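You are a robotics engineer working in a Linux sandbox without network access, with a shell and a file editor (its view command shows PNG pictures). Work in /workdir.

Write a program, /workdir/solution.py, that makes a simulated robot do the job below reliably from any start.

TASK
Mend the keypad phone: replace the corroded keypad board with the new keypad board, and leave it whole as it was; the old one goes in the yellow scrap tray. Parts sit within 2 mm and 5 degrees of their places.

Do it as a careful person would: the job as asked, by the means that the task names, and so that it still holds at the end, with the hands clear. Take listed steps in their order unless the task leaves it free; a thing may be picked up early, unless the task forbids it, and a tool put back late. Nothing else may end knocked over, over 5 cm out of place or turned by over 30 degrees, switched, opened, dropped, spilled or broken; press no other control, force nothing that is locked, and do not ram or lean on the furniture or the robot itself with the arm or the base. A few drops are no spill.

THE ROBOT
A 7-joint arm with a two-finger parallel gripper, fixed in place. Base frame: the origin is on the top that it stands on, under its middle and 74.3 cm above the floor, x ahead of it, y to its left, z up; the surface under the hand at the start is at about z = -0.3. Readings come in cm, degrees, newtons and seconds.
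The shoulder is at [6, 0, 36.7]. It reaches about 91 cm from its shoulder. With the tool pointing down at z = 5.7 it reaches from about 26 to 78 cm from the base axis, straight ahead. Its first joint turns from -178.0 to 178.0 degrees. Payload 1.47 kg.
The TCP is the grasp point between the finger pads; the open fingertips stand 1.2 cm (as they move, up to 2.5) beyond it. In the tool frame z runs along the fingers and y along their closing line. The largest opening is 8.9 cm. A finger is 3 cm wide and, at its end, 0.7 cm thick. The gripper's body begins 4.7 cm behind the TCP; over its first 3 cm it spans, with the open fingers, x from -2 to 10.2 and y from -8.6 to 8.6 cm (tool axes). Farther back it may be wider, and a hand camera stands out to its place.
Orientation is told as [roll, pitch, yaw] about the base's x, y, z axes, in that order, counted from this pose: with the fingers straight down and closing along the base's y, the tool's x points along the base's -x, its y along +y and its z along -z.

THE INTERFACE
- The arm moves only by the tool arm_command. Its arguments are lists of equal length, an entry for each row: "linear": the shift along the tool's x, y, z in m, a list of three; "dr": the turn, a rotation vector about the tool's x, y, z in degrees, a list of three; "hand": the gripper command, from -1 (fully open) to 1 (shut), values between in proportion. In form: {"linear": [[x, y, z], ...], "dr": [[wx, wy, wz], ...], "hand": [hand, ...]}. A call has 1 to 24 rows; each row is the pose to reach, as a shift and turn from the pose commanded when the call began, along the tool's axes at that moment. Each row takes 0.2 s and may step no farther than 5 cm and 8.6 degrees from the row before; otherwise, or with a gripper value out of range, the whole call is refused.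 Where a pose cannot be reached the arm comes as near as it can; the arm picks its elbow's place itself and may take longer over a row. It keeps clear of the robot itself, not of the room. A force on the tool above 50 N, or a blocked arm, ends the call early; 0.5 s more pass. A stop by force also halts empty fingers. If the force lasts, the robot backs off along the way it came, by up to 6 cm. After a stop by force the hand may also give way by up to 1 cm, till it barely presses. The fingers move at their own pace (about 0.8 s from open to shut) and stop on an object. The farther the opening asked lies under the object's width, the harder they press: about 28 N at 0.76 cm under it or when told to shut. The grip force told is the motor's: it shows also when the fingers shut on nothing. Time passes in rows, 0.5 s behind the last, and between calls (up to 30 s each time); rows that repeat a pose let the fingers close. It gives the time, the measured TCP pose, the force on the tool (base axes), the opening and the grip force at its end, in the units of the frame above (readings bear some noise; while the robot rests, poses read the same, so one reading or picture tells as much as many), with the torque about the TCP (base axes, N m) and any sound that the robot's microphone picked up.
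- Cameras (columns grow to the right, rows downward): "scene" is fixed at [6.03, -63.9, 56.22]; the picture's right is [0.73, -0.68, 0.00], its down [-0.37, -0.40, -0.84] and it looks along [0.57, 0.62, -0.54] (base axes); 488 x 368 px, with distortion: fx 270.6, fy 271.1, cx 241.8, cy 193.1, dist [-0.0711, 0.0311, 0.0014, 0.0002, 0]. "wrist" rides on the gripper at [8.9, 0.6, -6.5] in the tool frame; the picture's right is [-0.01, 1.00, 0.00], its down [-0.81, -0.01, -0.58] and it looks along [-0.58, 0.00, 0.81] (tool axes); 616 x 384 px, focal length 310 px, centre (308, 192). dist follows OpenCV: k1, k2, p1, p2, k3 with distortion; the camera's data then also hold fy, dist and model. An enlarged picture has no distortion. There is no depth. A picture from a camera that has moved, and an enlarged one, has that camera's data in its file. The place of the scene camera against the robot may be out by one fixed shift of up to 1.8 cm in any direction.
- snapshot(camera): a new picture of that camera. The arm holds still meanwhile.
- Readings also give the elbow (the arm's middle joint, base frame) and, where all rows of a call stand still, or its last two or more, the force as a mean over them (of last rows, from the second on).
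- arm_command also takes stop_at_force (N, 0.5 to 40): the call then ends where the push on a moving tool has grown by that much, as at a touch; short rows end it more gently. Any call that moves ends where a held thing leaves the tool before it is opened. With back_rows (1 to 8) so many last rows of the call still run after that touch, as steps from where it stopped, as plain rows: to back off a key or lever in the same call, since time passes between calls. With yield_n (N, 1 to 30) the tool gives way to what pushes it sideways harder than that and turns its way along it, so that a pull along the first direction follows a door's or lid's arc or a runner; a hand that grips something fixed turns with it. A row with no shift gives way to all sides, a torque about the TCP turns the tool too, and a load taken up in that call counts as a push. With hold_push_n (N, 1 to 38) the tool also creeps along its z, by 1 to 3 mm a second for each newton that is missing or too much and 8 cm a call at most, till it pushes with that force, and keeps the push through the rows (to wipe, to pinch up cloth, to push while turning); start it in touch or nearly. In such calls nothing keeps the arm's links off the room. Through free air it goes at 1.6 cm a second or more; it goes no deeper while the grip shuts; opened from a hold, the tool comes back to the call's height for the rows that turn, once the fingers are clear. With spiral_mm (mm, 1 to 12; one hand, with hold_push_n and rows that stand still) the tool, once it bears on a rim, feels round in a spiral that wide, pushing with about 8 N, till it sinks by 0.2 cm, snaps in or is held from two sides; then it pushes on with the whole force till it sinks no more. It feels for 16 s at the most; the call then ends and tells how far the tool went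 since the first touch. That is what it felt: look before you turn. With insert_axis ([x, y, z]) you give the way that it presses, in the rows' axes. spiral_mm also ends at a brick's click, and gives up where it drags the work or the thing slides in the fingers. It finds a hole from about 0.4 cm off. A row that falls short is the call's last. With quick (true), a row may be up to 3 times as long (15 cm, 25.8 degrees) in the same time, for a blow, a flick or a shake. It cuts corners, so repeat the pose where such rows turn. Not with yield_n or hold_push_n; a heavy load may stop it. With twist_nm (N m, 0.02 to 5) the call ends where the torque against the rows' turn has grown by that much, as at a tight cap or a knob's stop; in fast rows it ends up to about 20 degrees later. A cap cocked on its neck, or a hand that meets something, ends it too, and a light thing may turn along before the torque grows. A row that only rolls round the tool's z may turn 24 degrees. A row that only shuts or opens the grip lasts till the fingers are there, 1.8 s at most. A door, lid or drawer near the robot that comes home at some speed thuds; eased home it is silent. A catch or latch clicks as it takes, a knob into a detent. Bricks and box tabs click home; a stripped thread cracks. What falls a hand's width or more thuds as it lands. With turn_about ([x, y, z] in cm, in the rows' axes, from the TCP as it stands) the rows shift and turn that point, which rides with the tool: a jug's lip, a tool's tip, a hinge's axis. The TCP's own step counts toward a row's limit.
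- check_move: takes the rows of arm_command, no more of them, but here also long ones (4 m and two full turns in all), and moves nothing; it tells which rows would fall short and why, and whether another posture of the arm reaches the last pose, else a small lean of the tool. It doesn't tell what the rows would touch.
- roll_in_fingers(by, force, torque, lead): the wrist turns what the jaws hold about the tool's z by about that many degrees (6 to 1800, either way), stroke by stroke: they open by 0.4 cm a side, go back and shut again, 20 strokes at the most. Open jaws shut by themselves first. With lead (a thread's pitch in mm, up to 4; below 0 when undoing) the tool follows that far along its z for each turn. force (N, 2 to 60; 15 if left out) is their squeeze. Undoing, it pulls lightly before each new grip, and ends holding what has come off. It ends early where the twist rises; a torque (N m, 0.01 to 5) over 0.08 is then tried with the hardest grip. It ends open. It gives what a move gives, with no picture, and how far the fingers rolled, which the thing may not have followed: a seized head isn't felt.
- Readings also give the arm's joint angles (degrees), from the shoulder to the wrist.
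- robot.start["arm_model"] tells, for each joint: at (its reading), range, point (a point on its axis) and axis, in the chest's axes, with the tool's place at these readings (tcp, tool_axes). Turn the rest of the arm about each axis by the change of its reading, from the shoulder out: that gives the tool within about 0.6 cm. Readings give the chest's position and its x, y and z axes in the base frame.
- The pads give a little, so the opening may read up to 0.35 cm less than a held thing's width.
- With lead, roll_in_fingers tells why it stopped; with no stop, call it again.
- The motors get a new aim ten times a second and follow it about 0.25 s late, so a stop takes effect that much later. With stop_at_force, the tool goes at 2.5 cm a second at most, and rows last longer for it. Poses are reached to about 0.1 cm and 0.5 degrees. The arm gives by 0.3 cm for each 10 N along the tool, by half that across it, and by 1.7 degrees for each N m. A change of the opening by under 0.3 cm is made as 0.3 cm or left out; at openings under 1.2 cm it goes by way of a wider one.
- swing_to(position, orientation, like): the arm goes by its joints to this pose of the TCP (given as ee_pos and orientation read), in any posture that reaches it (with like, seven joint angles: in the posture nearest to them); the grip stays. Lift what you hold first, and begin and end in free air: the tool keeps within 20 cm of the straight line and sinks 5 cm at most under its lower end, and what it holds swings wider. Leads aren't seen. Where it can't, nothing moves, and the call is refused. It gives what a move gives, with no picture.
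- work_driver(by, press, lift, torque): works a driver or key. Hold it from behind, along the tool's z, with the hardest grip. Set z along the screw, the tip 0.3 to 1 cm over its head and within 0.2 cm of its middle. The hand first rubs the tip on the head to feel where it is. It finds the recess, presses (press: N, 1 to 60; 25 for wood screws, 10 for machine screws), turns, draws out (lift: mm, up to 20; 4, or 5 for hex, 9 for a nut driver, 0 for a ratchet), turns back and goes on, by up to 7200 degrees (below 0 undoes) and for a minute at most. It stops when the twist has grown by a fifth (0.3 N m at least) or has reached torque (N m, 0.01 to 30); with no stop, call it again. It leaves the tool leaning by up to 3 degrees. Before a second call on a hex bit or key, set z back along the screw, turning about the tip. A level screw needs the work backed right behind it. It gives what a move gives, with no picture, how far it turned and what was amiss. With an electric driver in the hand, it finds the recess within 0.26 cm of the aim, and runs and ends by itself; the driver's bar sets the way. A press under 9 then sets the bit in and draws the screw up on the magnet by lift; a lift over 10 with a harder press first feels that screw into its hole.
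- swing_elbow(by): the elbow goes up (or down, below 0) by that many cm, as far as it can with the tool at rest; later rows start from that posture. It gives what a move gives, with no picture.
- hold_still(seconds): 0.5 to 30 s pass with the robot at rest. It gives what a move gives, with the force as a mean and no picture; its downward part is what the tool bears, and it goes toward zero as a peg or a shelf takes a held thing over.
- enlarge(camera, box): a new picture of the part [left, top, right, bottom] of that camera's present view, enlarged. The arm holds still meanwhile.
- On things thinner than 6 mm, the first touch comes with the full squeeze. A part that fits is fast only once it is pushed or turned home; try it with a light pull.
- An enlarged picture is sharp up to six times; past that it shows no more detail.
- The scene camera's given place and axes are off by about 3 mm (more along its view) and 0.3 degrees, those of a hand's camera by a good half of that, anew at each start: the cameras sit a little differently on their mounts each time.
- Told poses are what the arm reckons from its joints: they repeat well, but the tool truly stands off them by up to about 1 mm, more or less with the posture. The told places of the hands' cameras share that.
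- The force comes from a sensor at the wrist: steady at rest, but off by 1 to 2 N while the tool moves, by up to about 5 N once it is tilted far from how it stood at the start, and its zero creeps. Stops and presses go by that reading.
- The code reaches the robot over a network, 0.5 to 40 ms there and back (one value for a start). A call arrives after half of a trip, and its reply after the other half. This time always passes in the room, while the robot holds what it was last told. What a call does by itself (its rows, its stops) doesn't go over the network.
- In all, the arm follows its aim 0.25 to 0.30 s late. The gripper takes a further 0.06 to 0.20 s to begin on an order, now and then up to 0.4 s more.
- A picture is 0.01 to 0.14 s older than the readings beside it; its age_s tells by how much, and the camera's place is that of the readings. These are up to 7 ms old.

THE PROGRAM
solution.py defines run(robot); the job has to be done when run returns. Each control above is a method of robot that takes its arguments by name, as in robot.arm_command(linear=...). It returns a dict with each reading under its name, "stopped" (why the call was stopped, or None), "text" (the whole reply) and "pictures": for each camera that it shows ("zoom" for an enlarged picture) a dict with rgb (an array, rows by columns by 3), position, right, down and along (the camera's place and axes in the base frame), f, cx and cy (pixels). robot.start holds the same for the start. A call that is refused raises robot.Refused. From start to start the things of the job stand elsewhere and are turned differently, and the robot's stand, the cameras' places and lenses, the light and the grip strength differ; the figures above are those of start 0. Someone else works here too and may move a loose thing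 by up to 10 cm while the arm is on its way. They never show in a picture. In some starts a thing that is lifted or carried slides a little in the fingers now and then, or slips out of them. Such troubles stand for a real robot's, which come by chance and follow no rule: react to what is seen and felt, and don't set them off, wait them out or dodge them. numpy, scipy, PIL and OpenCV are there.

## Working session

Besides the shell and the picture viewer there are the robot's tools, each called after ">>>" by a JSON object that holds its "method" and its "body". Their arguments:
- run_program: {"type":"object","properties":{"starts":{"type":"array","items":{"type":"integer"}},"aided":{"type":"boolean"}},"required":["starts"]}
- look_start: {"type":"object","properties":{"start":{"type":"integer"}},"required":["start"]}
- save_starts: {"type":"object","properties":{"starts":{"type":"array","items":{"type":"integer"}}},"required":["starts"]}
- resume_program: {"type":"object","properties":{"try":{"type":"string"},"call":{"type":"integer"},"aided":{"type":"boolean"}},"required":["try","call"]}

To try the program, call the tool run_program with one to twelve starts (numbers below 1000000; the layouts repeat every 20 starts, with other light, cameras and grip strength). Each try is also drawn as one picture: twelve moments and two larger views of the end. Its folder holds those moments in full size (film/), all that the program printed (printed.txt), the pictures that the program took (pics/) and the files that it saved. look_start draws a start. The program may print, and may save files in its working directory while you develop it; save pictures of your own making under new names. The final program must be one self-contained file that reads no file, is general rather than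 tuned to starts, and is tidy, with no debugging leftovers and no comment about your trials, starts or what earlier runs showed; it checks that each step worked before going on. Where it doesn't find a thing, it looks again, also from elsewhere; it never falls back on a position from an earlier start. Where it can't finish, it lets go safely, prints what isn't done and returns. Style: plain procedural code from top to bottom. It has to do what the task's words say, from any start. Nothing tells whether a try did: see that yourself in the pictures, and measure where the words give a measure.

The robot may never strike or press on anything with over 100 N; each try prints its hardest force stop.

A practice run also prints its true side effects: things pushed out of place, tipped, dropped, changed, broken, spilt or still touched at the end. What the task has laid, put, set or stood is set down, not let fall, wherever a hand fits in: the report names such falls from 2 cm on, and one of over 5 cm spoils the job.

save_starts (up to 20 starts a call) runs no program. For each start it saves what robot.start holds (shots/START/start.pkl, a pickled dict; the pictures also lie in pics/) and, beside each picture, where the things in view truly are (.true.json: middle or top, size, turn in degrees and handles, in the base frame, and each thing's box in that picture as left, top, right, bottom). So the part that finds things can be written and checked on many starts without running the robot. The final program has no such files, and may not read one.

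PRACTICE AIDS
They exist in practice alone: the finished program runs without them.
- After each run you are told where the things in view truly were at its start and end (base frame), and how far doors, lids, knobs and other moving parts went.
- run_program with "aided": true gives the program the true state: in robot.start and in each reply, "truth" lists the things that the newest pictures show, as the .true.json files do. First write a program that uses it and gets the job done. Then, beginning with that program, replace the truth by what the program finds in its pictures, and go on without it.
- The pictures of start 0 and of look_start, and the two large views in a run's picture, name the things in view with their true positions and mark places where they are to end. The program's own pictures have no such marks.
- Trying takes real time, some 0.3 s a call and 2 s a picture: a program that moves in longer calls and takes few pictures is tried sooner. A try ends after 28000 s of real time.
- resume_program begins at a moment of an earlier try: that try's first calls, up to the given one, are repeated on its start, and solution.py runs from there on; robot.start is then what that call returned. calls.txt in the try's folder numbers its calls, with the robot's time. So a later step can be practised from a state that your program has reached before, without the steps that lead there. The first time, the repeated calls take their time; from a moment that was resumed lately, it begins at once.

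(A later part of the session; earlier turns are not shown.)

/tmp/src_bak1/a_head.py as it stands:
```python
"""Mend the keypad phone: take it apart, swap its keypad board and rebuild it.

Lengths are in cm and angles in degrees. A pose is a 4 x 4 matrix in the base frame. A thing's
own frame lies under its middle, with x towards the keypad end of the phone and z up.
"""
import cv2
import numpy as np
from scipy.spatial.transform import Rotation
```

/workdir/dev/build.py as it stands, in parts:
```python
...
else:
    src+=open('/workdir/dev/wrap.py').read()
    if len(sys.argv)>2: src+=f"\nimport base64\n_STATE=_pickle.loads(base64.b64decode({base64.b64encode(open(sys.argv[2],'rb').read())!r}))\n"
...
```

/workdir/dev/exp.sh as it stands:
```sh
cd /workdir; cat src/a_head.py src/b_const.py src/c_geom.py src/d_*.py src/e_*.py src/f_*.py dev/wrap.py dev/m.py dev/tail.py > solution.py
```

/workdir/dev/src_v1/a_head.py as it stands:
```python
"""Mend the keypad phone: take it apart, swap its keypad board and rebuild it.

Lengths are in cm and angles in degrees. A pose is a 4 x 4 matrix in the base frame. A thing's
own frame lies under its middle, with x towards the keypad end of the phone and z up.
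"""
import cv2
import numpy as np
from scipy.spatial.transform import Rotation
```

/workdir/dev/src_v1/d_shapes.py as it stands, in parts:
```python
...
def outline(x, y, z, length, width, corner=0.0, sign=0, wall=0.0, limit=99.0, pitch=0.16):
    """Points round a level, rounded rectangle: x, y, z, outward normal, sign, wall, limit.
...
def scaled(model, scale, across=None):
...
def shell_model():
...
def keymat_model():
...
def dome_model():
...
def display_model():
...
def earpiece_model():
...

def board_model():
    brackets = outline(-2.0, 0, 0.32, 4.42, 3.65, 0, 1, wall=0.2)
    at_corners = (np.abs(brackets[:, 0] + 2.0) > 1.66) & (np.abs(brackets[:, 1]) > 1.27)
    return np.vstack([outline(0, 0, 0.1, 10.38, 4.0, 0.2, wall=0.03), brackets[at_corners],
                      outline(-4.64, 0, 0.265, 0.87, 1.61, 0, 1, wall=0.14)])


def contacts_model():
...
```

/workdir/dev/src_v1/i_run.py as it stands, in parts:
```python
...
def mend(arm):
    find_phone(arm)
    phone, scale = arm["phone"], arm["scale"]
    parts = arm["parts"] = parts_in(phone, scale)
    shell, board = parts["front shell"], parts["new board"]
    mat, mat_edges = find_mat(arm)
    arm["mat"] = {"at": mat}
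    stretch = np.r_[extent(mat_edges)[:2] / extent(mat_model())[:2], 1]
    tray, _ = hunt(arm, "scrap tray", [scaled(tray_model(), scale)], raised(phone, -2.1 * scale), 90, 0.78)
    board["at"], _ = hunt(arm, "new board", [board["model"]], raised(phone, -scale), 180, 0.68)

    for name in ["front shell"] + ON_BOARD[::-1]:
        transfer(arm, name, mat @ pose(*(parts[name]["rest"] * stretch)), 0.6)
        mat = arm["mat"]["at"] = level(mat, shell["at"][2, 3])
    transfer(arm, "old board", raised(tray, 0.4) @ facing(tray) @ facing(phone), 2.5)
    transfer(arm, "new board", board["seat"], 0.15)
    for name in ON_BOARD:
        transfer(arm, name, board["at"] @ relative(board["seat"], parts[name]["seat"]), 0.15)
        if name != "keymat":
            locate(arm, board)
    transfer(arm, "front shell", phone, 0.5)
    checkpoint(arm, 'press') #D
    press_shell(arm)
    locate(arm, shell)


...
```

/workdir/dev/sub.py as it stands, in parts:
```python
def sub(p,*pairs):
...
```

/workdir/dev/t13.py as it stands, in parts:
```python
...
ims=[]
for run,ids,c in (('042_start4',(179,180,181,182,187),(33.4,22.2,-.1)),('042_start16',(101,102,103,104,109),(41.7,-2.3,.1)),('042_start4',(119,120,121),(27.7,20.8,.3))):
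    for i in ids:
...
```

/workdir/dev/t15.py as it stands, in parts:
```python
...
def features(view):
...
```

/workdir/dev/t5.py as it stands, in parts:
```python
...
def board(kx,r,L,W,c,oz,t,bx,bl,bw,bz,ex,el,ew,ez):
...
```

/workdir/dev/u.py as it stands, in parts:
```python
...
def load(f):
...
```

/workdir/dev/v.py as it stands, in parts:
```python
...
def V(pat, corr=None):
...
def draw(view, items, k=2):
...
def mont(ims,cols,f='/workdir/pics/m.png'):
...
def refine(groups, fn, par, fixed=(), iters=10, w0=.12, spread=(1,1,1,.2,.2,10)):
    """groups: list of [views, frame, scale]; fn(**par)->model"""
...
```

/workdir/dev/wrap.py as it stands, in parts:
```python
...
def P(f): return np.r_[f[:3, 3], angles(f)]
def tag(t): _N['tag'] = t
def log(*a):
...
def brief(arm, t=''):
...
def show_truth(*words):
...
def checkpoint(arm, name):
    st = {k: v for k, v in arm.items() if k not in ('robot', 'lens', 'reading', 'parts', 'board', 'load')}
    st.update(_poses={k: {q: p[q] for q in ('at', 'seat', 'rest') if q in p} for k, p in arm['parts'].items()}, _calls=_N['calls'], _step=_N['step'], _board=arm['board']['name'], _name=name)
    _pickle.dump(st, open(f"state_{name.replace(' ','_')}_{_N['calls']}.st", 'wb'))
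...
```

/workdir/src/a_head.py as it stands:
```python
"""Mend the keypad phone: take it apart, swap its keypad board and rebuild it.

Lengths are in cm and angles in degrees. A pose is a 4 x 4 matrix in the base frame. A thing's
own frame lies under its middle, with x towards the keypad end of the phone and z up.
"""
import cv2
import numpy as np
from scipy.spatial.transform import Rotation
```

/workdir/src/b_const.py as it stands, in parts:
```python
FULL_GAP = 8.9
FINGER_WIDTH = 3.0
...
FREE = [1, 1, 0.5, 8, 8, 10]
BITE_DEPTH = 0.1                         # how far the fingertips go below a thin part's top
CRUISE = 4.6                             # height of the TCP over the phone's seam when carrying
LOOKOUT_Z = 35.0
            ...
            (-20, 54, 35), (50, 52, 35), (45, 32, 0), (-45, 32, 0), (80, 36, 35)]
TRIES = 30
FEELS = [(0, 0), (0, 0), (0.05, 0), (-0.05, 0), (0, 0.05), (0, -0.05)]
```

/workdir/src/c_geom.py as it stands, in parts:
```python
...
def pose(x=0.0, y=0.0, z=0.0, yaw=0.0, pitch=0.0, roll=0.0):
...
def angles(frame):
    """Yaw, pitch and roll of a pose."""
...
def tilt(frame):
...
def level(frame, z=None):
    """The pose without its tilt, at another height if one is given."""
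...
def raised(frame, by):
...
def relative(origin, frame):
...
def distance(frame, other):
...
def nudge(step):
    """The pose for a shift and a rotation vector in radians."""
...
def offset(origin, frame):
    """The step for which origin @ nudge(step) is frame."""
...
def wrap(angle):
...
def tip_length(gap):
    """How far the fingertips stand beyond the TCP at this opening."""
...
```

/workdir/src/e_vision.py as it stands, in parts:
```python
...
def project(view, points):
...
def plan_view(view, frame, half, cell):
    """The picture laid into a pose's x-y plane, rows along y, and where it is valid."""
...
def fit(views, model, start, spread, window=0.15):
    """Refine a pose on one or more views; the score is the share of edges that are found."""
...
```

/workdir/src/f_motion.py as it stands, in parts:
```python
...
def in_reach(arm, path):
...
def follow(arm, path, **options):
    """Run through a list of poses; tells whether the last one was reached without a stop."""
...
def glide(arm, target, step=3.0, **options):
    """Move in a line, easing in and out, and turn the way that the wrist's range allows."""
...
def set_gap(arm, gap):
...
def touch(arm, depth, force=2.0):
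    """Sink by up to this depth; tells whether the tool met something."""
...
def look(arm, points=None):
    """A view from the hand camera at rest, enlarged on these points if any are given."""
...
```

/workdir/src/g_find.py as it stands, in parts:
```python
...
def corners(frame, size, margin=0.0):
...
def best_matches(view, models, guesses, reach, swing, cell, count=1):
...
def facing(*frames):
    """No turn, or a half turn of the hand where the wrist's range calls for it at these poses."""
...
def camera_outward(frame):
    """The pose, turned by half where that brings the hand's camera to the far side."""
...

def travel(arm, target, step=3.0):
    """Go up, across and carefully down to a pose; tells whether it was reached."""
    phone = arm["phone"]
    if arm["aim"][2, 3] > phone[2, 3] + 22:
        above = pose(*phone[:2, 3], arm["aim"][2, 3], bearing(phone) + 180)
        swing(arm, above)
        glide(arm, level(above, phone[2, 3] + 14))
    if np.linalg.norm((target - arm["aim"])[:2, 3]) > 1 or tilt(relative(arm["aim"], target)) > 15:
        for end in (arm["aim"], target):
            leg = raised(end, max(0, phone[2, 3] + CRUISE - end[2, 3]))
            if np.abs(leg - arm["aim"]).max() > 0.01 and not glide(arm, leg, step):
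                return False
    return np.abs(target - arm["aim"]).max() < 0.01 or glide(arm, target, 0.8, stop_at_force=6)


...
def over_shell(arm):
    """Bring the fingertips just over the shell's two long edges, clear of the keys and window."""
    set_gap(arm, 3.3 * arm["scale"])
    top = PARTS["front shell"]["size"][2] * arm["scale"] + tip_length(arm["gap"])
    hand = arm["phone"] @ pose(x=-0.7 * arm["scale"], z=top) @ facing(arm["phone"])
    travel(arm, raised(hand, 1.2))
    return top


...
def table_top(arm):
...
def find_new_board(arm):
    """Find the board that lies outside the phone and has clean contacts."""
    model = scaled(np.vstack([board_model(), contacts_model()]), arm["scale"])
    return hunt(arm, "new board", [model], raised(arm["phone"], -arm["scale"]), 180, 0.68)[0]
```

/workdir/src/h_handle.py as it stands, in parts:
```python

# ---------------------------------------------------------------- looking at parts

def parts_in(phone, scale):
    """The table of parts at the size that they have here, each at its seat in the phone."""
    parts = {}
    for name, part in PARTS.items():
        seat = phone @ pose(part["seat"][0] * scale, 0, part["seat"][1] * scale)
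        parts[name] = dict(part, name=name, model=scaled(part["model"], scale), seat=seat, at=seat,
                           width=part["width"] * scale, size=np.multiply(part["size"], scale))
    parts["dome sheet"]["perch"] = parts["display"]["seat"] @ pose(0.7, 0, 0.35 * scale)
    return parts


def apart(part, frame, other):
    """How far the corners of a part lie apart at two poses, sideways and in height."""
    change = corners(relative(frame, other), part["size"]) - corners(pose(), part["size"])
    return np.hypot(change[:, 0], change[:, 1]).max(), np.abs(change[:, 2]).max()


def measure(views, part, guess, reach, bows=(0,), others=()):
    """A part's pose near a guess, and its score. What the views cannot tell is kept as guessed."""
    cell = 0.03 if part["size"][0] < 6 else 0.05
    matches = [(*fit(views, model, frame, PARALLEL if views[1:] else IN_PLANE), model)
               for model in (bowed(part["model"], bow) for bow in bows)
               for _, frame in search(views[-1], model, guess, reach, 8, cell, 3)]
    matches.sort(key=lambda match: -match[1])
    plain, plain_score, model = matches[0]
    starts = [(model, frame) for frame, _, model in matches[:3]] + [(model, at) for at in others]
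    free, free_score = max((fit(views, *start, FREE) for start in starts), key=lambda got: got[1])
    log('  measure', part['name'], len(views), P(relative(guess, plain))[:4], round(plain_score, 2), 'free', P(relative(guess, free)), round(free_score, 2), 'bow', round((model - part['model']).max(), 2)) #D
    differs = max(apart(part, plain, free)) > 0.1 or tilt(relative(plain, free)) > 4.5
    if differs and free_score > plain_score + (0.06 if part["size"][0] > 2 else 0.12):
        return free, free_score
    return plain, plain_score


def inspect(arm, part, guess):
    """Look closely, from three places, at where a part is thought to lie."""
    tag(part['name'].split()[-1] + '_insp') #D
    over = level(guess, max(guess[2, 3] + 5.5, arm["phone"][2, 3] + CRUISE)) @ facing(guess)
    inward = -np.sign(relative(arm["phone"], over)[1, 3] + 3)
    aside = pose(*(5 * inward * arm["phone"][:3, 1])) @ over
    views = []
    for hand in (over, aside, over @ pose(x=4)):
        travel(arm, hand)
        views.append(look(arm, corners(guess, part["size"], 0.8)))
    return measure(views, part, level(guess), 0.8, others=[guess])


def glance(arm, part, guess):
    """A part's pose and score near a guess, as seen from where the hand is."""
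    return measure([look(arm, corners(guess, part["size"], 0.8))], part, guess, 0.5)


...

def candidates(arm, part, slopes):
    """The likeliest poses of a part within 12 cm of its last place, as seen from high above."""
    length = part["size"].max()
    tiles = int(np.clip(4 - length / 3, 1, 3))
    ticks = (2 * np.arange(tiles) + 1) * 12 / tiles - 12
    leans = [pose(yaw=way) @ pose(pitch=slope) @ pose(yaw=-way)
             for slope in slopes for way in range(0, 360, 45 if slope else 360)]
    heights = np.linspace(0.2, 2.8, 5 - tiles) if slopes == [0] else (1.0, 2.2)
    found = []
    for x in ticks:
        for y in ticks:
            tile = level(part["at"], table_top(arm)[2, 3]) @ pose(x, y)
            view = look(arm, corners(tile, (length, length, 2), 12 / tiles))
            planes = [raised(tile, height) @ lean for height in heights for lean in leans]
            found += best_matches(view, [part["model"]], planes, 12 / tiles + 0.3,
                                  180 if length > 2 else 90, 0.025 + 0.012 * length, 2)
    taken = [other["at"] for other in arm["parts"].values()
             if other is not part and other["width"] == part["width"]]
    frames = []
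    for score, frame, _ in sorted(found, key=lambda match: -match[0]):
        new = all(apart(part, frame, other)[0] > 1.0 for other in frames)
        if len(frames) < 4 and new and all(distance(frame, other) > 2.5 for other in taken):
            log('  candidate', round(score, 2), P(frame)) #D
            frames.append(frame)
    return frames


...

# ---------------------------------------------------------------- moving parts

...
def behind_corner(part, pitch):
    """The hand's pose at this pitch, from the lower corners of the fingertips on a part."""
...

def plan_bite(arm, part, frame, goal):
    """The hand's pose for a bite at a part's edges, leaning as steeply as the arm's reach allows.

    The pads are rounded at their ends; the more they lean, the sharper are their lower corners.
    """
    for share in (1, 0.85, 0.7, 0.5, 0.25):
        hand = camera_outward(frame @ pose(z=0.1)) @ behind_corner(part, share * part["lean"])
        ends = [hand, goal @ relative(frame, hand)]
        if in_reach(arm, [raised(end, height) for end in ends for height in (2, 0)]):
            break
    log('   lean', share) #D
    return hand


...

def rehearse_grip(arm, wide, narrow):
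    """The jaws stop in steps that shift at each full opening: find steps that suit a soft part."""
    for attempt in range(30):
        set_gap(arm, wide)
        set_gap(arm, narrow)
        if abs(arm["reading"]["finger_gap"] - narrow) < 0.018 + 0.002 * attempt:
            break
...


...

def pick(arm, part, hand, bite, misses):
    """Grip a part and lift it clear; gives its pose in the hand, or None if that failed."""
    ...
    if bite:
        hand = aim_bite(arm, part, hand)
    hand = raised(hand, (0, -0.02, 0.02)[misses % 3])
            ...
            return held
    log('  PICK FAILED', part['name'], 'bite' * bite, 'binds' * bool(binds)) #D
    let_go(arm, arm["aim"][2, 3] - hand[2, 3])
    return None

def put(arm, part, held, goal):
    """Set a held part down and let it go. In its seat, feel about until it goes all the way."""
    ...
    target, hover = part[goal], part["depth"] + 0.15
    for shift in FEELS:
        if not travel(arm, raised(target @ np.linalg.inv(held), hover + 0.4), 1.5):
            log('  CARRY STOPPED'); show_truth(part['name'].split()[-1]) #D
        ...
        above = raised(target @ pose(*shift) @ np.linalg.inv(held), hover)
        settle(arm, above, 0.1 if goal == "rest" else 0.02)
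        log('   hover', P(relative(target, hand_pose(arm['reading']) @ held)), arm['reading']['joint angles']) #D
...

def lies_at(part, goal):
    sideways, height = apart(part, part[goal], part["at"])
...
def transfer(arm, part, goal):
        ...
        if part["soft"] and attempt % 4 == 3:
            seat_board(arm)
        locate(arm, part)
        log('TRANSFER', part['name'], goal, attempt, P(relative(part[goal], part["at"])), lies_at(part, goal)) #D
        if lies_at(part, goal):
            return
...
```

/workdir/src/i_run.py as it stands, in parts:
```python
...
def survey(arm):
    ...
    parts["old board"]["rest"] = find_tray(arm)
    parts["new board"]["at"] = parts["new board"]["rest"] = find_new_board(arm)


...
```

```bash
cd /workdir; cp -r src dev/src_v2; cat > src/d_table.py <<'EOF'

# Each part at its nominal size.
#   faces: its edge model and size when upright and, if it can tumble, on its other faces
#   seen: the share of its edges that shows that it is there
#   seat: its x and z in the phone; depth: how far it sinks past the tops of its guides
#   proud: how far it may stand above its seat
#   spare: its rest on the spare mat; slack: how far off its rest it may lie
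#   grips: in its seat, on a rest and on a flat top, each as the fingertips' x, height and pitch
#          and the width that they hold; with a pitch above 0 their corners bite at a low edge
#   room, squeeze: how much wider and narrower than that the jaws go
#   soft: it bends, so it takes only the lightest grip
#   sink: how far the hand may go on past the part's place to feel it land
#   cruise: the least height of the TCP over the phone's seam between its seat and its rest
RIGID = dict(squeeze=0.25, soft=False, sink=0.4, proud=0.15, slack=1.2, seen=0.5, cruise=3.8)
SOFT = dict(RIGID, squeeze=0.085, soft=True)
BOARD = dict(RIGID, seat=(0, 0.3), depth=0.45, room=0.7, seen=0.4)
BOARD_SIZE = (10.4, 4.0, 0.3)
BY_BRACKETS = (-0.1, 0.11, 20, 3.65)
PARTS = {
    "front shell": dict(
        RIGID, faces=[(shell_model(), (11.2, 4.7, 0.95))], seat=(0, 0), depth=1.0, proud=0.5,
        spare=(0, 7.7, 0), grips=[(0, 0.16, 0, 4.7)] * 3, room=1.1, squeeze=0.9, cruise=4.2),
    "keymat": dict(
        SOFT, faces=[(keymat_model(), (4.6, 3.8, 0.5))], seat=(2.75, 0.52), depth=0.3,
        spare=(-3.75, -0.33, 0), grips=[(0.2, 0.2, 0, 3.27)] * 3, room=0.8, sink=0.05),
    "dome sheet": dict(
        SOFT, faces=[(dome_model(), (4.6, 3.8, 0.12))], seat=(2.75, 0.42), depth=0.6,
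        spare=(3.75, -0.33, 0), grips=[(0, 0, 60, 3.8), (0, -0.18, 0, 3.8), (0, 0, 60, 3.8)],
        room=0.6, sink=-0.14),
    "display": dict(
        RIGID, faces=[(display_model(), (4.2, 3.4, 0.35))], seat=(-2.0, 0.42), depth=0.22,
        spare=(-2.76, -7.95, 0), grips=[(0, height, 0, 3.4) for height in (0.05, -0.05, 0.05)],
        room=0.8),
    "earpiece": dict(
        RIGID, faces=[(earpiece_model(), (0.7, 1.4, 0.35)), dark_block(0.7, 1.41, 0.35),
                      dark_block(0.34, 1.41, 0.7)],
        seat=(-4.64, 0.42), depth=0.2, spare=(4.0, -4.6, -0.75), room=0.6, cruise=2.6,
        grips=[(-0.25, height, -11, 1.4) for height in (0.165, 0.115, 0.09)]),
    "old board": dict(
        BOARD, faces=[(board_model(), BOARD_SIZE)], slack=2.8,
        grips=[(0, -0.26, 0, 4.0), (0, -0.2, 0, 4.0), BY_BRACKETS]),
    "new board": dict(
        BOARD, faces=[(np.vstack([board_model(), contacts_model()]), BOARD_SIZE)],
        grips=[(0, -0.2, 0, 4.0), (0, -0.4, 0, 4.0), BY_BRACKETS]),
}
ON_BOARD = ["earpiece", "display", "dome sheet", "keymat"]
ROLLING_GRIP = (0, 0.1, 70, 1.4)
ROLL = 74
EOF
python - <<'EOF'
import re
s=open('/workdir/src/h_handle.py').read()
head='''

# ---------------------------------------------------------------- looking at parts

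def parts_in(phone, scale):
    """The table of parts at the size that they have here, each at its seat in the phone."""
    parts = {}
    for name, part in PARTS.items():
        seat = phone @ pose(part["seat"][0] * scale, 0, part["seat"][1] * scale)
        faces = [dict(model=scaled(model, scale), size=np.multiply(size, scale), upright=not index)
                 for index, (model, size) in enumerate(part["faces"])]
        parts[name] = dict(part, name=name, seat=seat, at=seat, faces=faces, **faces[0])
    parts["dome sheet"]["perch"] = parts["display"]["seat"] @ pose(0.7, 0, 0.35 * scale)
    parts["earpiece"]["perch"] = parts["display"]["seat"] @ pose(1.4 * scale)
    return parts


def apart(part, frame, other):
    """How far the corners of a part lie apart at two poses, sideways and in height."""
    change = corners(relative(frame, other), part["size"]) - corners(pose(), part["size"])
    return np.hypot(change[:, 0], change[:, 1]).max(), np.abs(change[:, 2]).max()


def sighting(part, frame, score):
    """A copy of a part at a pose where it seems to lie.

    A plain face counts for less than the upright one, and an empty seat looks too much like it.
    """
    if not part["upright"]:
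        score *= 0.85 * (np.hypot(*(frame - part["seat"])[:2, 3]) > 0.3)
    return dict(part, at=frame, score=score)


def best_first(sightings):
    return sorted(sightings, key=lambda seen: -seen["score"])


'''
measure=s[s.index('def measure('):s.index('def inspect(')]
inspect='''def inspect(arm, part):
    """Look closely, from three places, at where a part is thought to lie; gives a sighting."""
    tag(part['name'].split()[-1] + '_insp') #D
    guess = part["at"]
    over = level(guess, max(guess[2, 3] + 5.5, arm["phone"][2, 3] + CRUISE)) @ facing(guess)
    inward = -np.sign(relative(arm["phone"], over)[1, 3] + 3)
    aside = pose(*(5 * inward * arm["phone"][:3, 1])) @ over
    views = []
    for hand in (over, aside, over @ pose(x=4)):
        travel(arm, hand)
        views.append(look(arm, corners(guess, part["size"], 0.8)))
    faces = [dict(part, portrait=views[0], **face) for face in part["faces"]]
    return best_first(sighting(face, *measure(views, face, level(guess), 0.8, others=[guess]))
                      for face in faces)[0]


'''
glance=s[s.index('def glance('):s.index('def candidates(')]
seek='''def features(rgb, valid):
    """The pixels of a picture's distinctive spots, and their descriptors."""
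    finder = cv2.SIFT_create(contrastThreshold=0.02)
    spots, marks = finder.detectAndCompute(rgb.mean(2).astype(np.uint8), valid.astype(np.uint8))
    return np.reshape([spot.pt for spot in spots], (-1, 2)), marks


def pattern_of(board):
    """The distinctive spots on a board that has just been inspected, in its own frame."""
    image, valid = plan_view(board["portrait"], board["at"] @ pose(z=SHEET), 6, 0.03)
    pixels, marks = features(image, valid)
    points = (pixels - len(image) // 2) * 0.03
    inside = np.all(np.abs(points) < board["size"][:2] / 2 - 0.1, 1)
    return points[inside], marks[inside]


def recognise(arm, board, reach):
    """Know a board by its pattern, however it is tilted; gives a list of one sighting or none."""
    view = look(arm, corners(level(board["at"]), board["size"], reach))
    for other in (arm["parts"]["old board"], arm["parts"]["new board"]):
        if other is not board:
            outer = project(view, corners(other["at"], other["size"])).astype(np.int32)
            cv2.fillConvexPoly(view["free"], cv2.convexHull(outer), 0.0)
    points, known = board["pattern"]
    pixels, marks = features(view["rgb"], view["free"])
    twins = cv2.BFMatcher().knnMatch(known, marks, 2) if min(len(points), len(pixels)) > 1 else []
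    pairs = np.array([(points[first.queryIdx], pixels[first.trainIdx] - view["centre"])
                      for first, second in twins if first.distance < 0.8 * second.distance])
    if len(pairs) >= 10:
        pairs = pairs[cv2.findHomography(pairs[:, 1], pairs[:, 0], cv2.RANSAC, 0.1)[1][:, 0] > 0]
    log('  recognise', len(points), len(pairs)) #D
    if len(pairs) < 10:
        return []
    solved, turn, shift = cv2.solvePnP(np.c_[pairs[:, 0], np.zeros(len(pairs))],
                                       pairs[:, 1] / view["f"], np.eye(3), None)
    frame = view["camera"] @ nudge(np.r_[shift[:, 0], turn[:, 0]]) @ pose(z=-SHEET)
    return [sighting(board, frame, 1.0)] if solved else []


def candidates(arm, part, reach, slopes):
    """The likeliest sightings of a part within a reach of its last place, from high above."""
    length = part["size"].max()
    tiles = int(np.ceil(reach / (3 + length)))
    ticks = (2 * np.arange(tiles) + 1) * reach / tiles - reach
    leans = [pose(yaw=way) @ pose(pitch=slope) @ pose(yaw=-way)
             for slope in slopes for way in range(0, 360, 45 if slope else 360)]
    heights = np.linspace(0.2, 2.5, int(2 + length / 4)) if slopes == [0] else (0.6, 2.0)
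    found = []
    for x, y in itertools.product(ticks, ticks):
        tile = level(part["at"], table_top(arm)[2, 3]) @ pose(x, y)
        view = look(arm, corners(tile, (length, length, 2), reach / tiles))
        planes = [raised(tile, height) @ lean for height in heights for lean in leans]
        for face in part["faces"]:
            matches = best_matches(view, [face["model"]], planes, reach / tiles + 0.3,
                                   180 if length > 2 else 90, 0.025 + 0.012 * length, 2)
            found += [sighting(dict(part, **face), frame, score) for score, frame, _ in matches]
    kept = []
    for seen in best_first(found):
        if len(kept) < 5 and all(apart(part, seen["at"], other["at"])[0] > 1 for other in kept):
            log('  candidate', seen['upright'], seen['size'][2].round(1), round(seen['score'], 2), P(seen['at'])) #D
            kept.append(seen)
    return kept


def triangulate(arm, sightings):
    """Refine what has been sighted from here by a second look from aside."""
    looks = []
    for hand in (arm["aim"], pose(*(-7 * arm["phone"][:3, 1])) @ arm["aim"]):
        travel(arm, hand)
        looks.append([look(arm, corners(seen["at"], seen["size"], 1.2)) for seen in sightings])
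    found = []
    for seen, *views in zip(sightings, *looks):
        ray = (views[0]["camera"] - seen["at"])[:3, 3]
        fits = []
        for face, rise in itertools.product(seen["faces"], np.linspace(-2.5, 2.5, 9)):
            start = pose(*(ray * rise / ray[2])) @ seen["at"]
            start = fit(views, face["model"], start, FREE, 0.35)[0]
            fits.append(sighting(dict(seen, **face), *fit(views, face["model"], start, FREE)))
        found.append(best_first(fits)[0])
        log('  triangulated', found[-1]['upright'], found[-1]['size'][2].round(1), P(found[-1]['at']), round(found[-1]['score'], 2)) #D
    return best_first(seen for seen in found if seen["score"] > 0.7 * seen["seen"]
                      and -0.8 < (seen["at"] - table_top(arm))[2, 3] < 4.5)


def seek(arm, part):
    """Look round, from several places, for a part that has been moved or has fallen."""
    x, y = relative(arm["phone"], part["at"])[:2, 3]
    over = camera_outward(arm["phone"] @ pose(x, min(y, 2), 20))
    found = [sighting(part, part["at"], 0.0)]
    for index, (vantage, reach, slopes) in enumerate(SEARCHES):
        tag(part['name'].split()[-1] + '_seek') #D
        travel(arm, over @ pose(*vantage))
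        set_gap(arm, FULL_GAP)
        known = "pattern" in part
        rough = recognise(arm, part, reach) if known else candidates(arm, part, reach, slopes)
        sure = part["seen"] + (0 if known else 0.2 - 0.025 * index)
        for seen in triangulate(arm, rough):
            if all(distance(seen["at"], place) > 0.8 for place in part.get("not at", [])):
                found = best_first(found + [inspect(arm, seen)])
                if found[0]["score"] > sure:
                    break
        if found[0]["score"] > sure:
            return found[0]
    raise RuntimeError(f"the {part['name']} was not found")


def locate(arm, part):
    """Bring a part's pose up to date."""
    seen, least = inspect(arm, part), part["seen"]
    log('LOCATE', part['name'], P(relative(part['at'], seen['at'])), round(seen['score'], 2), seen['upright'], seen['size'][2].round(1)); show_truth(part['name'].split()[-1]) #D
    if seen["score"] > 0.6 * least and apart(part, seen["at"], part["at"])[0] > 0.5:
        seen, least = inspect(arm, seen), least + 0.1
    if seen["score"] < least:
        seen = seek(arm, part)
        log('SOUGHT', part['name'], P(seen['at']), round(seen['score'], 2), seen['upright'], seen['size'][2].round(1)); show_truth(part['name'].split()[-1]) #D
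    rise = (seen["at"] - part["at"])[2, 3]
    part.update(seen)
    if tilt(part["at"]) < 1 and abs(rise) < 0.15:
        part["at"] = raised(part["at"], -rise / 2)
    if part["name"].endswith("board"):
        part["pattern"] = pattern_of(part)


'''
rest=s[s.index('# ---------------------------------------------------------------- moving parts'):]
open('/workdir/src/h_handle.py','w').write(head+measure+inspect+glance+seek+rest)
EOF
cat dev/sub.py; cat dev/t_reach.py | head -40
```

```text
def sub(p,*pairs):
    p='/workdir/'+p; s=open(p).read()
    for a,b in pairs:
        assert a in s,(p,a); s=s.replace(a,b)
    open(p,'w').write(s)
from v import *
from u import start_truth
for s in range(20):
    T=start_truth(s)
    if s==0: print({k:list(v.items())[:6] for k,v in T.items() if 'mat' in k or 'tray' in k})
    def F(n):
        if n not in T: return None
        t=T[n]; v=list(t.values()); return pose(*v[1], v[3])
    def d(f): return '   --     ' if f is None else f"r{np.hypot(f[0,3]-6,f[1,3]):3.0f} w{wrist_angle(f):5.0f}"
    ph=F('red front shell'); m=F('spare parts mat')
    out=[s, 'ph',d(ph)]
    if m is not None and ph is not None:
        m=pose(*m[:3,3],angles(ph)[0])
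        out+=['mat',relative(ph,m)[:2,3].round()]+[d(m@pose(*p['rest'])) for p in PARTS.values() if 'rest' in p]
    nb=F('new keypad board'); tr=F('yellow scrap tray')
    out+=['nb',d(nb), None if nb is None or ph is None else P(relative(ph,nb))[[0,1,3]].round(),'tr',d(tr), None if tr is None or ph is None else P(relative(ph,tr))[[0,1,3]].round()]
    print(*out)
```

```bash
cd /workdir; python - <<'EOF'
import sys; sys.path.insert(0,'dev')
from sub import sub
s=open('src/h_handle.py').read()
a=s.index('def plan_bite('); b=s.index('def rehearse_grip(')
new='''def place_of(part):
    """The name of the place that a part lies near, or None if it lies astray."""
    return next((place for place in ("seat", "rest", "perch")
                 if place in part and distance(part["at"], part[place]) < 1.2), None)


def lies_at(part, place):
    sideways, height = apart(part, part[place], part["at"])
    if place == "seat":
        turn = np.degrees(np.linalg.norm(offset(part["seat"], part["at"])[3:]))
        return part["upright"] and sideways < 0.15 and height < part["proud"] and turn < 4
    return part["upright"] and sideways < part["slack"] and height < 0.5


def grips_to_try(arm, part):
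    """The grips that may suit a part as it lies. A last None says to drag it free after those."""
    in_seat, on_rest, on_flat = part["grips"]
    place = place_of(part)
    usual = [in_seat if place == "seat" else on_rest]
    if place and (part["soft"] or lies_at(part, place)):
        return usual
    if tilt(part["at"]) > 28:
        return [None]
    _, height, pitch, width = in_seat
    at_ends = [(end * 0.27 * part["size"][0], height, pitch if pitch > 0 else -end * pitch, width)
               for end in (1, -1)]
    flat = (part["at"] - table_top(arm))[2, 3] < 0.75 and tilt(part["at"]) < 3
    middle = [on_flat, in_seat] if flat else [in_seat, on_flat]
    return (usual if place else []) + middle + at_ends + [None]


def hand_for(arm, part, grip, goal):
    """The hand's pose for a grip. A bite leans as steeply as the arm's reach allows.

    The pads are rounded at their ends; the more they lean, the sharper are their lower corners.
    """
    x, height, pitch, width = grip
    part["width"] = width * arm["scale"]
    frame = part["at"]
    if pitch < BITE:
        hand = frame @ pose(x, 0, height) @ behind_corner(part, pitch) @ facing(frame, part[goal])
        return hand @ pose(yaw=180 * (angles(hand)[1] < -22))
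    if part["soft"] and place_of(part) == "seat":
        frame = level(frame, part["seat"][2, 3])
    for share in (1, 0.85, 0.7, 0.5, 0.25):
        hand = camera_outward(frame @ pose(x, 0, height)) @ behind_corner(part, share * pitch)
        ends = [hand, part[goal] @ relative(frame, hand)]
        if in_reach(arm, [raised(end, rise) for end in ends for rise in (2, 0)]):
            break
    log('   lean', share) #D
    return hand


def aim_bite(arm, part, hand, height):
    """Centre a bite by another look with the hand leaning, and set its depth by a touch."""
    seen, score = glance(arm, part, part["at"])
    if score > part["seen"] and distance(seen, part["at"]) < 0.3:
        shift = pose(*(seen - part["at"])[:2, 3])
        hand, part["at"] = shift @ hand, shift @ part["at"]
    set_gap(arm, 1.0)
    glide(arm, raised(hand, 1.0), 0.4)
    touch(arm, 1.5)
    rest(arm)
    longer = (tip_length(1.0) - tip_length(part["width"])) * hand[2, 2]
    error = arm["reading"]["ee_pos"][2] - longer - hand[2, 3] - (SHEET - height)
    log('   top', round(error, 3)) #D
    glide(arm, raised(hand, 1.5), 0.4)
    return raised(hand, np.clip(error, -0.2, 0.2))


'''
s=s[:a]+new+s[b:]
a=s.rindex('def lies_at(')
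s=s[:a]+'''def way_out(arm, frame):
    """The direction in which a part comes free: downhill, or away from what stands nearest."""
    blocks = [(arm["phone"], HOLDER_SIZE), (arm["phone"], PHONE_SIZE), (arm["mat"], MAT_SIZE)]
    blocks += [(part["rest"], TRAY_SIZE if name == "old board" else part["size"])
               for name, part in arm["parts"].items() if "rest" in part and name != "earpiece"]
    ways = []
    for block, size in blocks:
        place, half = relative(block, frame)[:2, 3], 0.45 * np.array(size[:2])
        ways.append(block[:2, :2] @ (place - np.clip(place, -half, half)))
    x, y = frame[:2, 2] if tilt(frame) > 4 else min(filter(np.any, ways), key=np.linalg.norm)
    return np.degrees(np.arctan2(y, x))


def drag(arm, part):
    """Draw a part a little way into the open, under the corners of the shut fingertips."""
    top = part["at"] @ pose(z=part["size"][2])
    ahead = pose(*top[:3, 3], way_out(arm, part["at"]))
    hand = ahead @ pose(pitch=-11) @ pose(FINGER_WIDTH / 2, 0, tip_length(0.3)) @ facing(ahead)
    log('DRAG', part['name'], P(ahead)) #D
    part["doubtful"].append(part["at"])
    set_gap(arm, 0.3)
    if travel(arm, raised(hand, 1.0)) and touch(arm, 1.6):
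        shifts = [pose(*(length * ahead[:3, 0])) for length in np.linspace(0, 2.5, 17)]
        follow(arm, [shift @ arm["aim"] for shift in shifts], hold_push_n=2)
        brief(arm, 'dragged') #D
        part["at"] = shifts[-2] @ part["at"]
    glide(arm, raised(arm["aim"], 1.5), 0.4)


def roll_over(arm, part):
    """Tip a part that has tumbled onto its next face, by taking it leaning and straightening up."""
    length, width, height = part["size"]
    way = relative(part["at"], camera_outward(part["at"]))[0, 0]
    middle = (length * np.sin(np.radians(ROLL)) + height * np.cos(np.radians(ROLL))) / 2
    part["on edge"] = part["perch"] @ pose(z=middle, pitch=-way * ROLL) @ pose(z=-height / 2)
    part["at"] = level(part["at"], part["perch"][2, 3])
    log('ROLL') #D
    hand = hand_for(arm, part, (0, 0.11, ROLL - 4, width / arm["scale"]), "on edge")
    held = pick(arm, part, hand)
    if held is not None:
        put(arm, part, held, "on edge")
        part["at"] = part["perch"]


def transfer(arm, part, goal):
    """Move a part to its seat or its rest, trying again until it is seen to lie there."""
    checkpoint(arm, part['name'] + '_' + goal) #D
    misses = 0
    for attempt in range(TRIES):
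        if part["soft"] and attempt % 4 == 3:
            check_board(arm)
        locate(arm, part)
        log('TRANSFER', part['name'], goal, attempt, P(relative(part[goal], part["at"])), lies_at(part, goal)) #D
        if lies_at(part, goal):
            return
        grips = grips_to_try(arm, part)
        grip = grips[min(misses, len(grips) - 1)]
        if place_of(part) == "perch" and not part["upright"]:
            roll_over(arm, part)
        elif grip is None:
            drag(arm, part)
            misses = 0
        else:
            bite = grip[2] >= BITE
            stop = "perch" if "perch" in part and (bite or not part["upright"]) else goal
            held = pick(arm, part, hand_for(arm, part, grip, stop), grip if bite else None, misses)
            misses = misses + 1 if held is None else 0
            if held is not None:
                put(arm, part, held, stop)
    raise RuntimeError(f"the {part['name']} could not be put in its place")


def seat_board(arm):
    """See to it that the board lies in its seat, and take the seats on it from how it lies."""
    board = arm["board"]
    transfer(arm, board, "seat")
    for name in ON_BOARD:
        x, z = np.subtract(PARTS[name]["seat"], BOARD["seat"]) * arm["scale"]
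        arm["parts"][name]["seat"] = level(board["at"]) @ pose(x, 0, z)


def check_board(arm):
    """Once the board is covered, the display on it tells whether it has left its seat."""
    display = inspect(arm, arm["parts"]["display"])
    log('CHECK', P(relative(display['seat'], display['at'])), round(display['score'], 2)) #D
    if display["score"] > display["seen"] and not lies_at(display, "seat"):
        arm["board"]["faces"] = arm["parts"]["old board"]["faces"]
        seat_board(arm)
'''
open('src/h_handle.py','w').write(s)
sub('src/h_handle.py',
('def pick(arm, part, hand, bite, misses):','def pick(arm, part, hand, bite=None, misses=0):'),
('hand = aim_bite(arm, part, hand)','hand = aim_bite(arm, part, hand, bite[1])'),
("'bite' * bite","'bite' * bool(bite)"),
('''    for shift in FEELS:
        if not travel(arm, raised(target @ np.linalg.inv(held), hover + 0.4), 1.5):''','''    cruise = part["cruise"] if place_of(part) else CRUISE
    for shift in FEELS:
        if not travel(arm, raised(target @ np.linalg.inv(held), hover + 0.4), 1.5, cruise):'''),
('0.1 if goal == "rest" else 0.02','0.02 if goal == "seat" or part["soft"] and goal == "perch" else 0.1'),
('dict(part, name=name, seat=seat, at=seat, faces=faces, **faces[0])','dict(part, name=name, seat=seat, at=seat, doubtful=[], faces=faces,\n                           **faces[0])'),
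('''    parts["dome sheet"]["perch"] = parts["display"]["seat"] @ pose(0.7, 0, 0.35 * scale)
    parts["earpiece"]["perch"] = parts["display"]["seat"] @ pose(1.4 * scale)
''','''    middle = parts["display"]["seat"]
    parts["dome sheet"]["perch"] = middle @ pose(0.7, 0, 0.35 * scale)
    parts["earpiece"]["perch"] = pose(*(1.2 * camera_outward(middle)[:3, 0])) @ middle
'''),
('''            if all(distance(seen["at"], place) > 0.8 for place in part.get("not at", [])):''','''            if index > 2 or all(distance(seen["at"], place) > 0.5 for place in part["doubtful"]):'''),
)
sub('src/d_table.py',('cruise=3.8)','cruise=3.4)'),('ROLLING_GRIP = (0, 0.1, 70, 1.4)\nROLL = 74\n',''),
('with a pitch above 0 their corners bite at a low edge','at a steep pitch their corners bite at a low edge'),
('(11.2, 4.7, 0.95))]','PHONE_SIZE)]'),('BOARD_SIZE = (10.4, 4.0, 0.3)\n',''),('(-0.1, 0.11, 20, 3.65)','(-0.1, 0.11, BITE, 3.65)'),
('# Each part at its','PHONE_SIZE = (11.2, 4.7, 0.95)\nBOARD_SIZE = (10.4, 4.0, 0.3)\nHOLDER_SIZE, MAT_SIZE, TRAY_SIZE = (17.0, 8.0), (15.0, 23.0), (13.9, 8.5)\n\n# Each part at its'))
sub('src/d_shapes.py',('def board_model():','''def dark_block(length, width, height):
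    """The edge model and size of the earpiece when a plain face of it is up."""
    model = outline(0, 0, height, length, width, 0.08, -1, wall=height - 0.04, pitch=0.08)
    return model, (length, width, height)


def board_model():'''))
sub('src/b_const.py',("BITE_DEPTH = 0.1                         # how far the fingertips go below a thin part's top\n","SHEET = 0.1                              # thickness of a board and of the dome sheet\nBITE = 20                                # from this pitch on, the fingertips' corners bite\nROLL = 74                                # a tilt that tips the earpiece onto its next face\n"),
("when carrying","between places"),
("TRIES = 30","""SEARCHES = [((-4, 0), 4.4, [0]), ((-4, 0), 4.4, [0, 14, 30]), ((-4, 0), 13, [0]),
            ((-10, 0), 4.4, [0, 20, 40]), ((0, 3), 8.5, [0, 10, 25]), ((-10, -3), 13, [0]),
            ((-4, 0), 13, [0, 20])]     # where the hand looks from, how far round, at what tilts
TRIES = 30"""))
sub('src/g_find.py',('def travel(arm, target, step=3.0):','def travel(arm, target, step=3.0, cruise=CRUISE):'),('phone[2, 3] + CRUISE - end','phone[2, 3] + cruise - end'),
('PARTS["front shell"]["size"][2]','PHONE_SIZE[2]'),
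('''    model = scaled(np.vstack([board_model(), contacts_model()]), arm["scale"])
''','''    model = arm["parts"]["new board"]["model"]
'''))
sub('src/i_run.py',('''    parts["new board"]["at"] = parts["new board"]["rest"] = find_new_board(arm)
''','''    parts["new board"]["at"] = find_new_board(arm)
    locate(arm, parts["new board"])
    parts["new board"]["rest"] = parts["new board"]["at"]
'''),
('''        seat_board(arm)
        transfer(arm, arm["parts"][name], "seat")
    seat_board(arm)
''','''        if name != "keymat":
            seat_board(arm)
        transfer(arm, arm["parts"][name], "seat")
    check_board(arm)
'''))
sub('dev/wrap.py',("('at', 'seat', 'rest')","('at', 'seat', 'rest', 'pattern')"))
EOF
cd dev; cat > t16.py <<'EOF'
from v import *
import pickle,time
for run,pat in (('042_start4','1[789]?'),('042_start16','1[0-3]?')):
    S=pickle.load(open(sorted(glob.glob(f'/workdir/runs/{run}/state_earpiece*'))[-1],'rb'))
    parts=parts_in(S['phone'],S['scale']); e=parts['earpiece']
    vs=V(f'{run}/{pat}_earpiece*'); print(run,' '.join(v['name'].replace('_earpiece_','') for v in vs), 'table',S['phone'][2,3]-2.1*S['scale'])
    print([v for k,v in vs[-1]['r']['truth'].items() if 'earpiece' in k])
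EOF
python t16.py
```

```text
042_start4 175insp 176insp 177insp 178pick 179put 180insp 181insp 182insp 183seek 184seek 185seek 186seek 187seek 188seek 189seek 190seek 191seek 192seek 193seek 194seek 195seek 196seek 197seek 198seek 199seek table -0.3494839566747019
[{'name': 'oblong earpiece', 'centre': [33.4, 22.2, -0.1], 'size': [0.6, 1.3, 0.3], 'yaw': 91.0, 'tilt': 90, 'foot_top_z': [-0.4, 0.2]}]
042_start16 100pick 101put 102insp 103insp 104insp 105seek 106seek 107seek 108seek 109seek 110seek 111seek 112seek 113seek 114seek 115seek 116seek 117seek 118seek 119seek 120seek 121seek 122insp 123insp 124insp 125insp 126insp 127insp 128insp 129insp 130insp 131insp 132insp 133insp 134seek 135seek 136seek 137seek 138seek 139seek table -0.5684562184382744
[{'name': 'earpiece speaker', 'centre': [21.5, 9.3, 0.7], 'size': [0.7, 1.4, 0.3], 'yaw': -44.0, 'tilt': 0, 'foot_top_z': [0.5, 0.9]}, {'name': 'oblong earpiece', 'centre': [41.7, -2.3, 0.1], 'size': [0.6, 1.3, 0.3], 'yaw': -102.0, 'tilt': 180, 'foot_top_z': [-0.1, 0.3]}]
```

```bash
cd /workdir; sed -i 's/^import cv2$/import itertools\n\nimport cv2/' src/a_head.py; cd dev; cat > t16.py <<'EOF'
import v as M
from v import *
import pickle,time
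M.log=print
for run,ins,sk,c,yaw in (('042_start4','18[012]','187',(33.4,22.2,-.35),1),('042_start16','10[234]','109',(41.7,-2.3,-.1),-102)):
    S=pickle.load(open(sorted(glob.glob(f'/workdir/runs/{run}/state_earpiece*'))[-1],'rb'))
    parts=parts_in(S['phone'],S['scale']); e=parts['earpiece']; arm=dict(S,parts=parts)
    view=V(f'{run}/{sk}_*')[0]; M.look=lambda *a:view
    e['at']=pose(c[0]+1,c[1]-.5,c[2],angles(S['phone'])[0])
    for sl in ([0],[0,14,30]):
        t=time.time(); k=candidates(arm,e,4.4,sl); print('t',time.time()-t)
    vs=V(f'{run}/{ins}_*')
    near=min(k,key=lambda s:np.linalg.norm(s['at'][:2,3]-c[:2]))
    for face in e['faces']:
        f,q=measure(vs,dict(e,**face),pose(*c,angles(near['at'])[0]),.8); print(face['upright'],face['size'],P(f),q)
# upright case
vs=V('042_start4/17[567]_*'); S=pickle.load(open(sorted(glob.glob(f'/workdir/runs/042_start4/state_earpiece*'))[-1],'rb'))
e=parts_in(S['phone'],S['scale'])['earpiece']
for face in e['faces']:
    f,q=measure(vs,dict(e,**face),S['_poses']['earpiece']['at'],.8); print(face['upright'],face['size'],P(f),q)
EOF
python t16.py | grep -v measure
```

```text
  candidate True 0.3 0.8 [34.687 22.418  2.151 -1.103  0.     0.   ]
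  candidate False 0.7 0.79 [33.485 22.4   -0.149  1.8    0.     0.   ]
  candidate False 0.7 0.75 [ 37.173  23.765  -0.149 -91.103   0.      0.   ]
  candidate False 0.7 0.75 [37.173 23.765 -0.149 88.897  0.     0.   ]
  candidate False 0.7 0.74 [ 37.995  25.964   2.151 -91.103   0.      0.   ]
t 8.689511060714722
  candidate True 0.3 0.84 [33.776 22.395  0.748  2.248 29.958  1.675]
  candidate True 0.3 0.8 [ 34.31   22.467   1.46    2.248 -29.958  -1.675]
  candidate False 0.7 0.79 [ 33.24   22.502  -0.57  -11.195   5.777  29.49 ]
  candidate False 0.7 0.77 [30.528 17.975  0.251  0.109 21.778 21.159]
  candidate False 0.7 0.76 [32.313 25.745  0.23  -1.103 30.     0.   ]
t 138.6981246471405
True [0.667 1.334 0.333] [33.201 22.3   -0.017  0.282 -0.    -0.   ] 0.5405702099943653
False [0.667 1.343 0.333] [33.2   22.296 -0.045  0.354 -0.    -0.   ] 0.8403957996078563
False [0.324 1.343 0.667] [33.371 22.297 -0.377  0.346 -0.    -0.   ] 0.9070834938425428
  candidate False 0.3 0.84 [ 41.673  -2.3    -0.368 -99.874   0.      0.   ]
  candidate True 0.3 0.82 [ 43.175  -6.804   1.932 -43.624   0.      0.   ]
  candidate False 0.3 0.81 [ 42.503  -3.092   1.932 -99.874   0.      0.   ]
  candidate False 0.7 0.76 [  45.143   -1.635   -0.368 -133.624    0.       0.   ]
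  candidate False 0.7 0.76 [45.143 -1.635 -0.368 46.376  0.     0.   ]
t 8.392382383346558
  candidate False 0.3 0.84 [  41.734   -2.428   -0.067 -103.1    -13.572    3.467]
  candidate False 0.3 0.83 [  42.307   -2.893    1.333 -105.025    4.027   13.419]
  candidate True 0.3 0.82 [ 43.027  -6.72    1.432 -43.624   0.      0.   ]
  candidate False 0.7 0.79 [  42.955   -3.274    2.605 -100.968   25.924   15.652]
  candidate False 0.7 0.76 [  45.257   -1.743   -0.237 -133.624    0.      14.   ]
t 138.45218658447266
True [0.674 1.348 0.337] [  41.759   -2.372   -0.09  -101.93     0.      -0.   ] 0.42861894244429755
False [0.674 1.358 0.337] [  41.769   -2.411   -0.185 -102.02     0.      -0.   ] 0.5995285021227594
False [0.327 1.358 0.674] [  41.814   -1.827    0.014 -102.441    0.       0.   ] 0.3766950881298812
True [0.667 1.334 0.333] [27.647 20.834  0.062 -1.861  0.     0.   ] 0.8084154224581083
False [0.667 1.343 0.333] [27.637 20.833  0.018 -2.005 10.693 -0.003] 0.7641406034641949
False [0.324 1.343 0.667] [27.309 20.845 -0.271 -1.604  0.     0.   ] 0.36342611356307997
```

```bash
cd /workdir/dev; cat > t17.py <<'EOF'
from v import *
import pickle
vs=V('042_start16/10[234]_*')+V('042_start16/109_*'); s=.963
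fn=lambda l,w,h,wall:outline(0,0,h,l,w,.12,-1,wall=wall,pitch=.08)
g=[[vs,pose(41.77,-2.4,-.15,-102),s]]
p=refine(g,fn,dict(l=.7,w=1.41,h=.35,wall=.3),fixed=('h',))
ims=[]
def crop(v,m,f):
    im=draw(v,[(m,f)],4); c=((project(v,f[:3,3])+.5)*4).astype(int); im=cv2.copyMakeBorder(im,200,200,200,200,0); return im[max(c[1],0):max(c[1],0)+400,max(c[0],0):max(c[0],0)+400]
ims+=[crop(v,scaled(fn(**p),s),g[0][1]) for v in vs]
vs=V('042_start4/18[012]_*')+V('042_start4/187_*'); s=.953
fn=lambda l,w,h,wall:outline(0,0,h,l,w,.0,-1,wall=wall,pitch=.08)
g=[[vs,pose(33.37,22.3,-.37,.3),s]]
p=refine(g,fn,dict(l=.34,w=1.41,h=.7,wall=.66),fixed=('h',))
ims+=[crop(v,scaled(fn(**p),s),g[0][1]) for v in vs]
mont(ims,4)
EOF
python t17.py
```

```text
l=0.652, w=1.402, h=0.350, wall=0.303
 pose [  41.754   -2.379   -0.117 -101.846    0.       0.003]
    102_earpiece_insp [-0.018  0.023 -0.14 ] 1.0
    103_earpiece_insp [-0.002 -0.003 -0.131] 1.0
    104_earpiece_insp [ 0.01   0.006 -0.067] 1.0
    109_earpiece_seek [-0.001 -0.01   0.066] 0.99
l=0.391, w=1.372, h=0.700, wall=0.742
 pose [33.346 22.327 -0.378  0.24  -0.001 -0.002]
    180_earpiece_insp [ 0.001 -0.015  0.04 ] 0.99
    181_earpiece_insp [-0.    -0.08   0.089] 1.0
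    182_earpiece_insp [-0.    -0.     0.128] 0.94
    187_earpiece_seek [-0.     0.004 -0.678] 0.88
```

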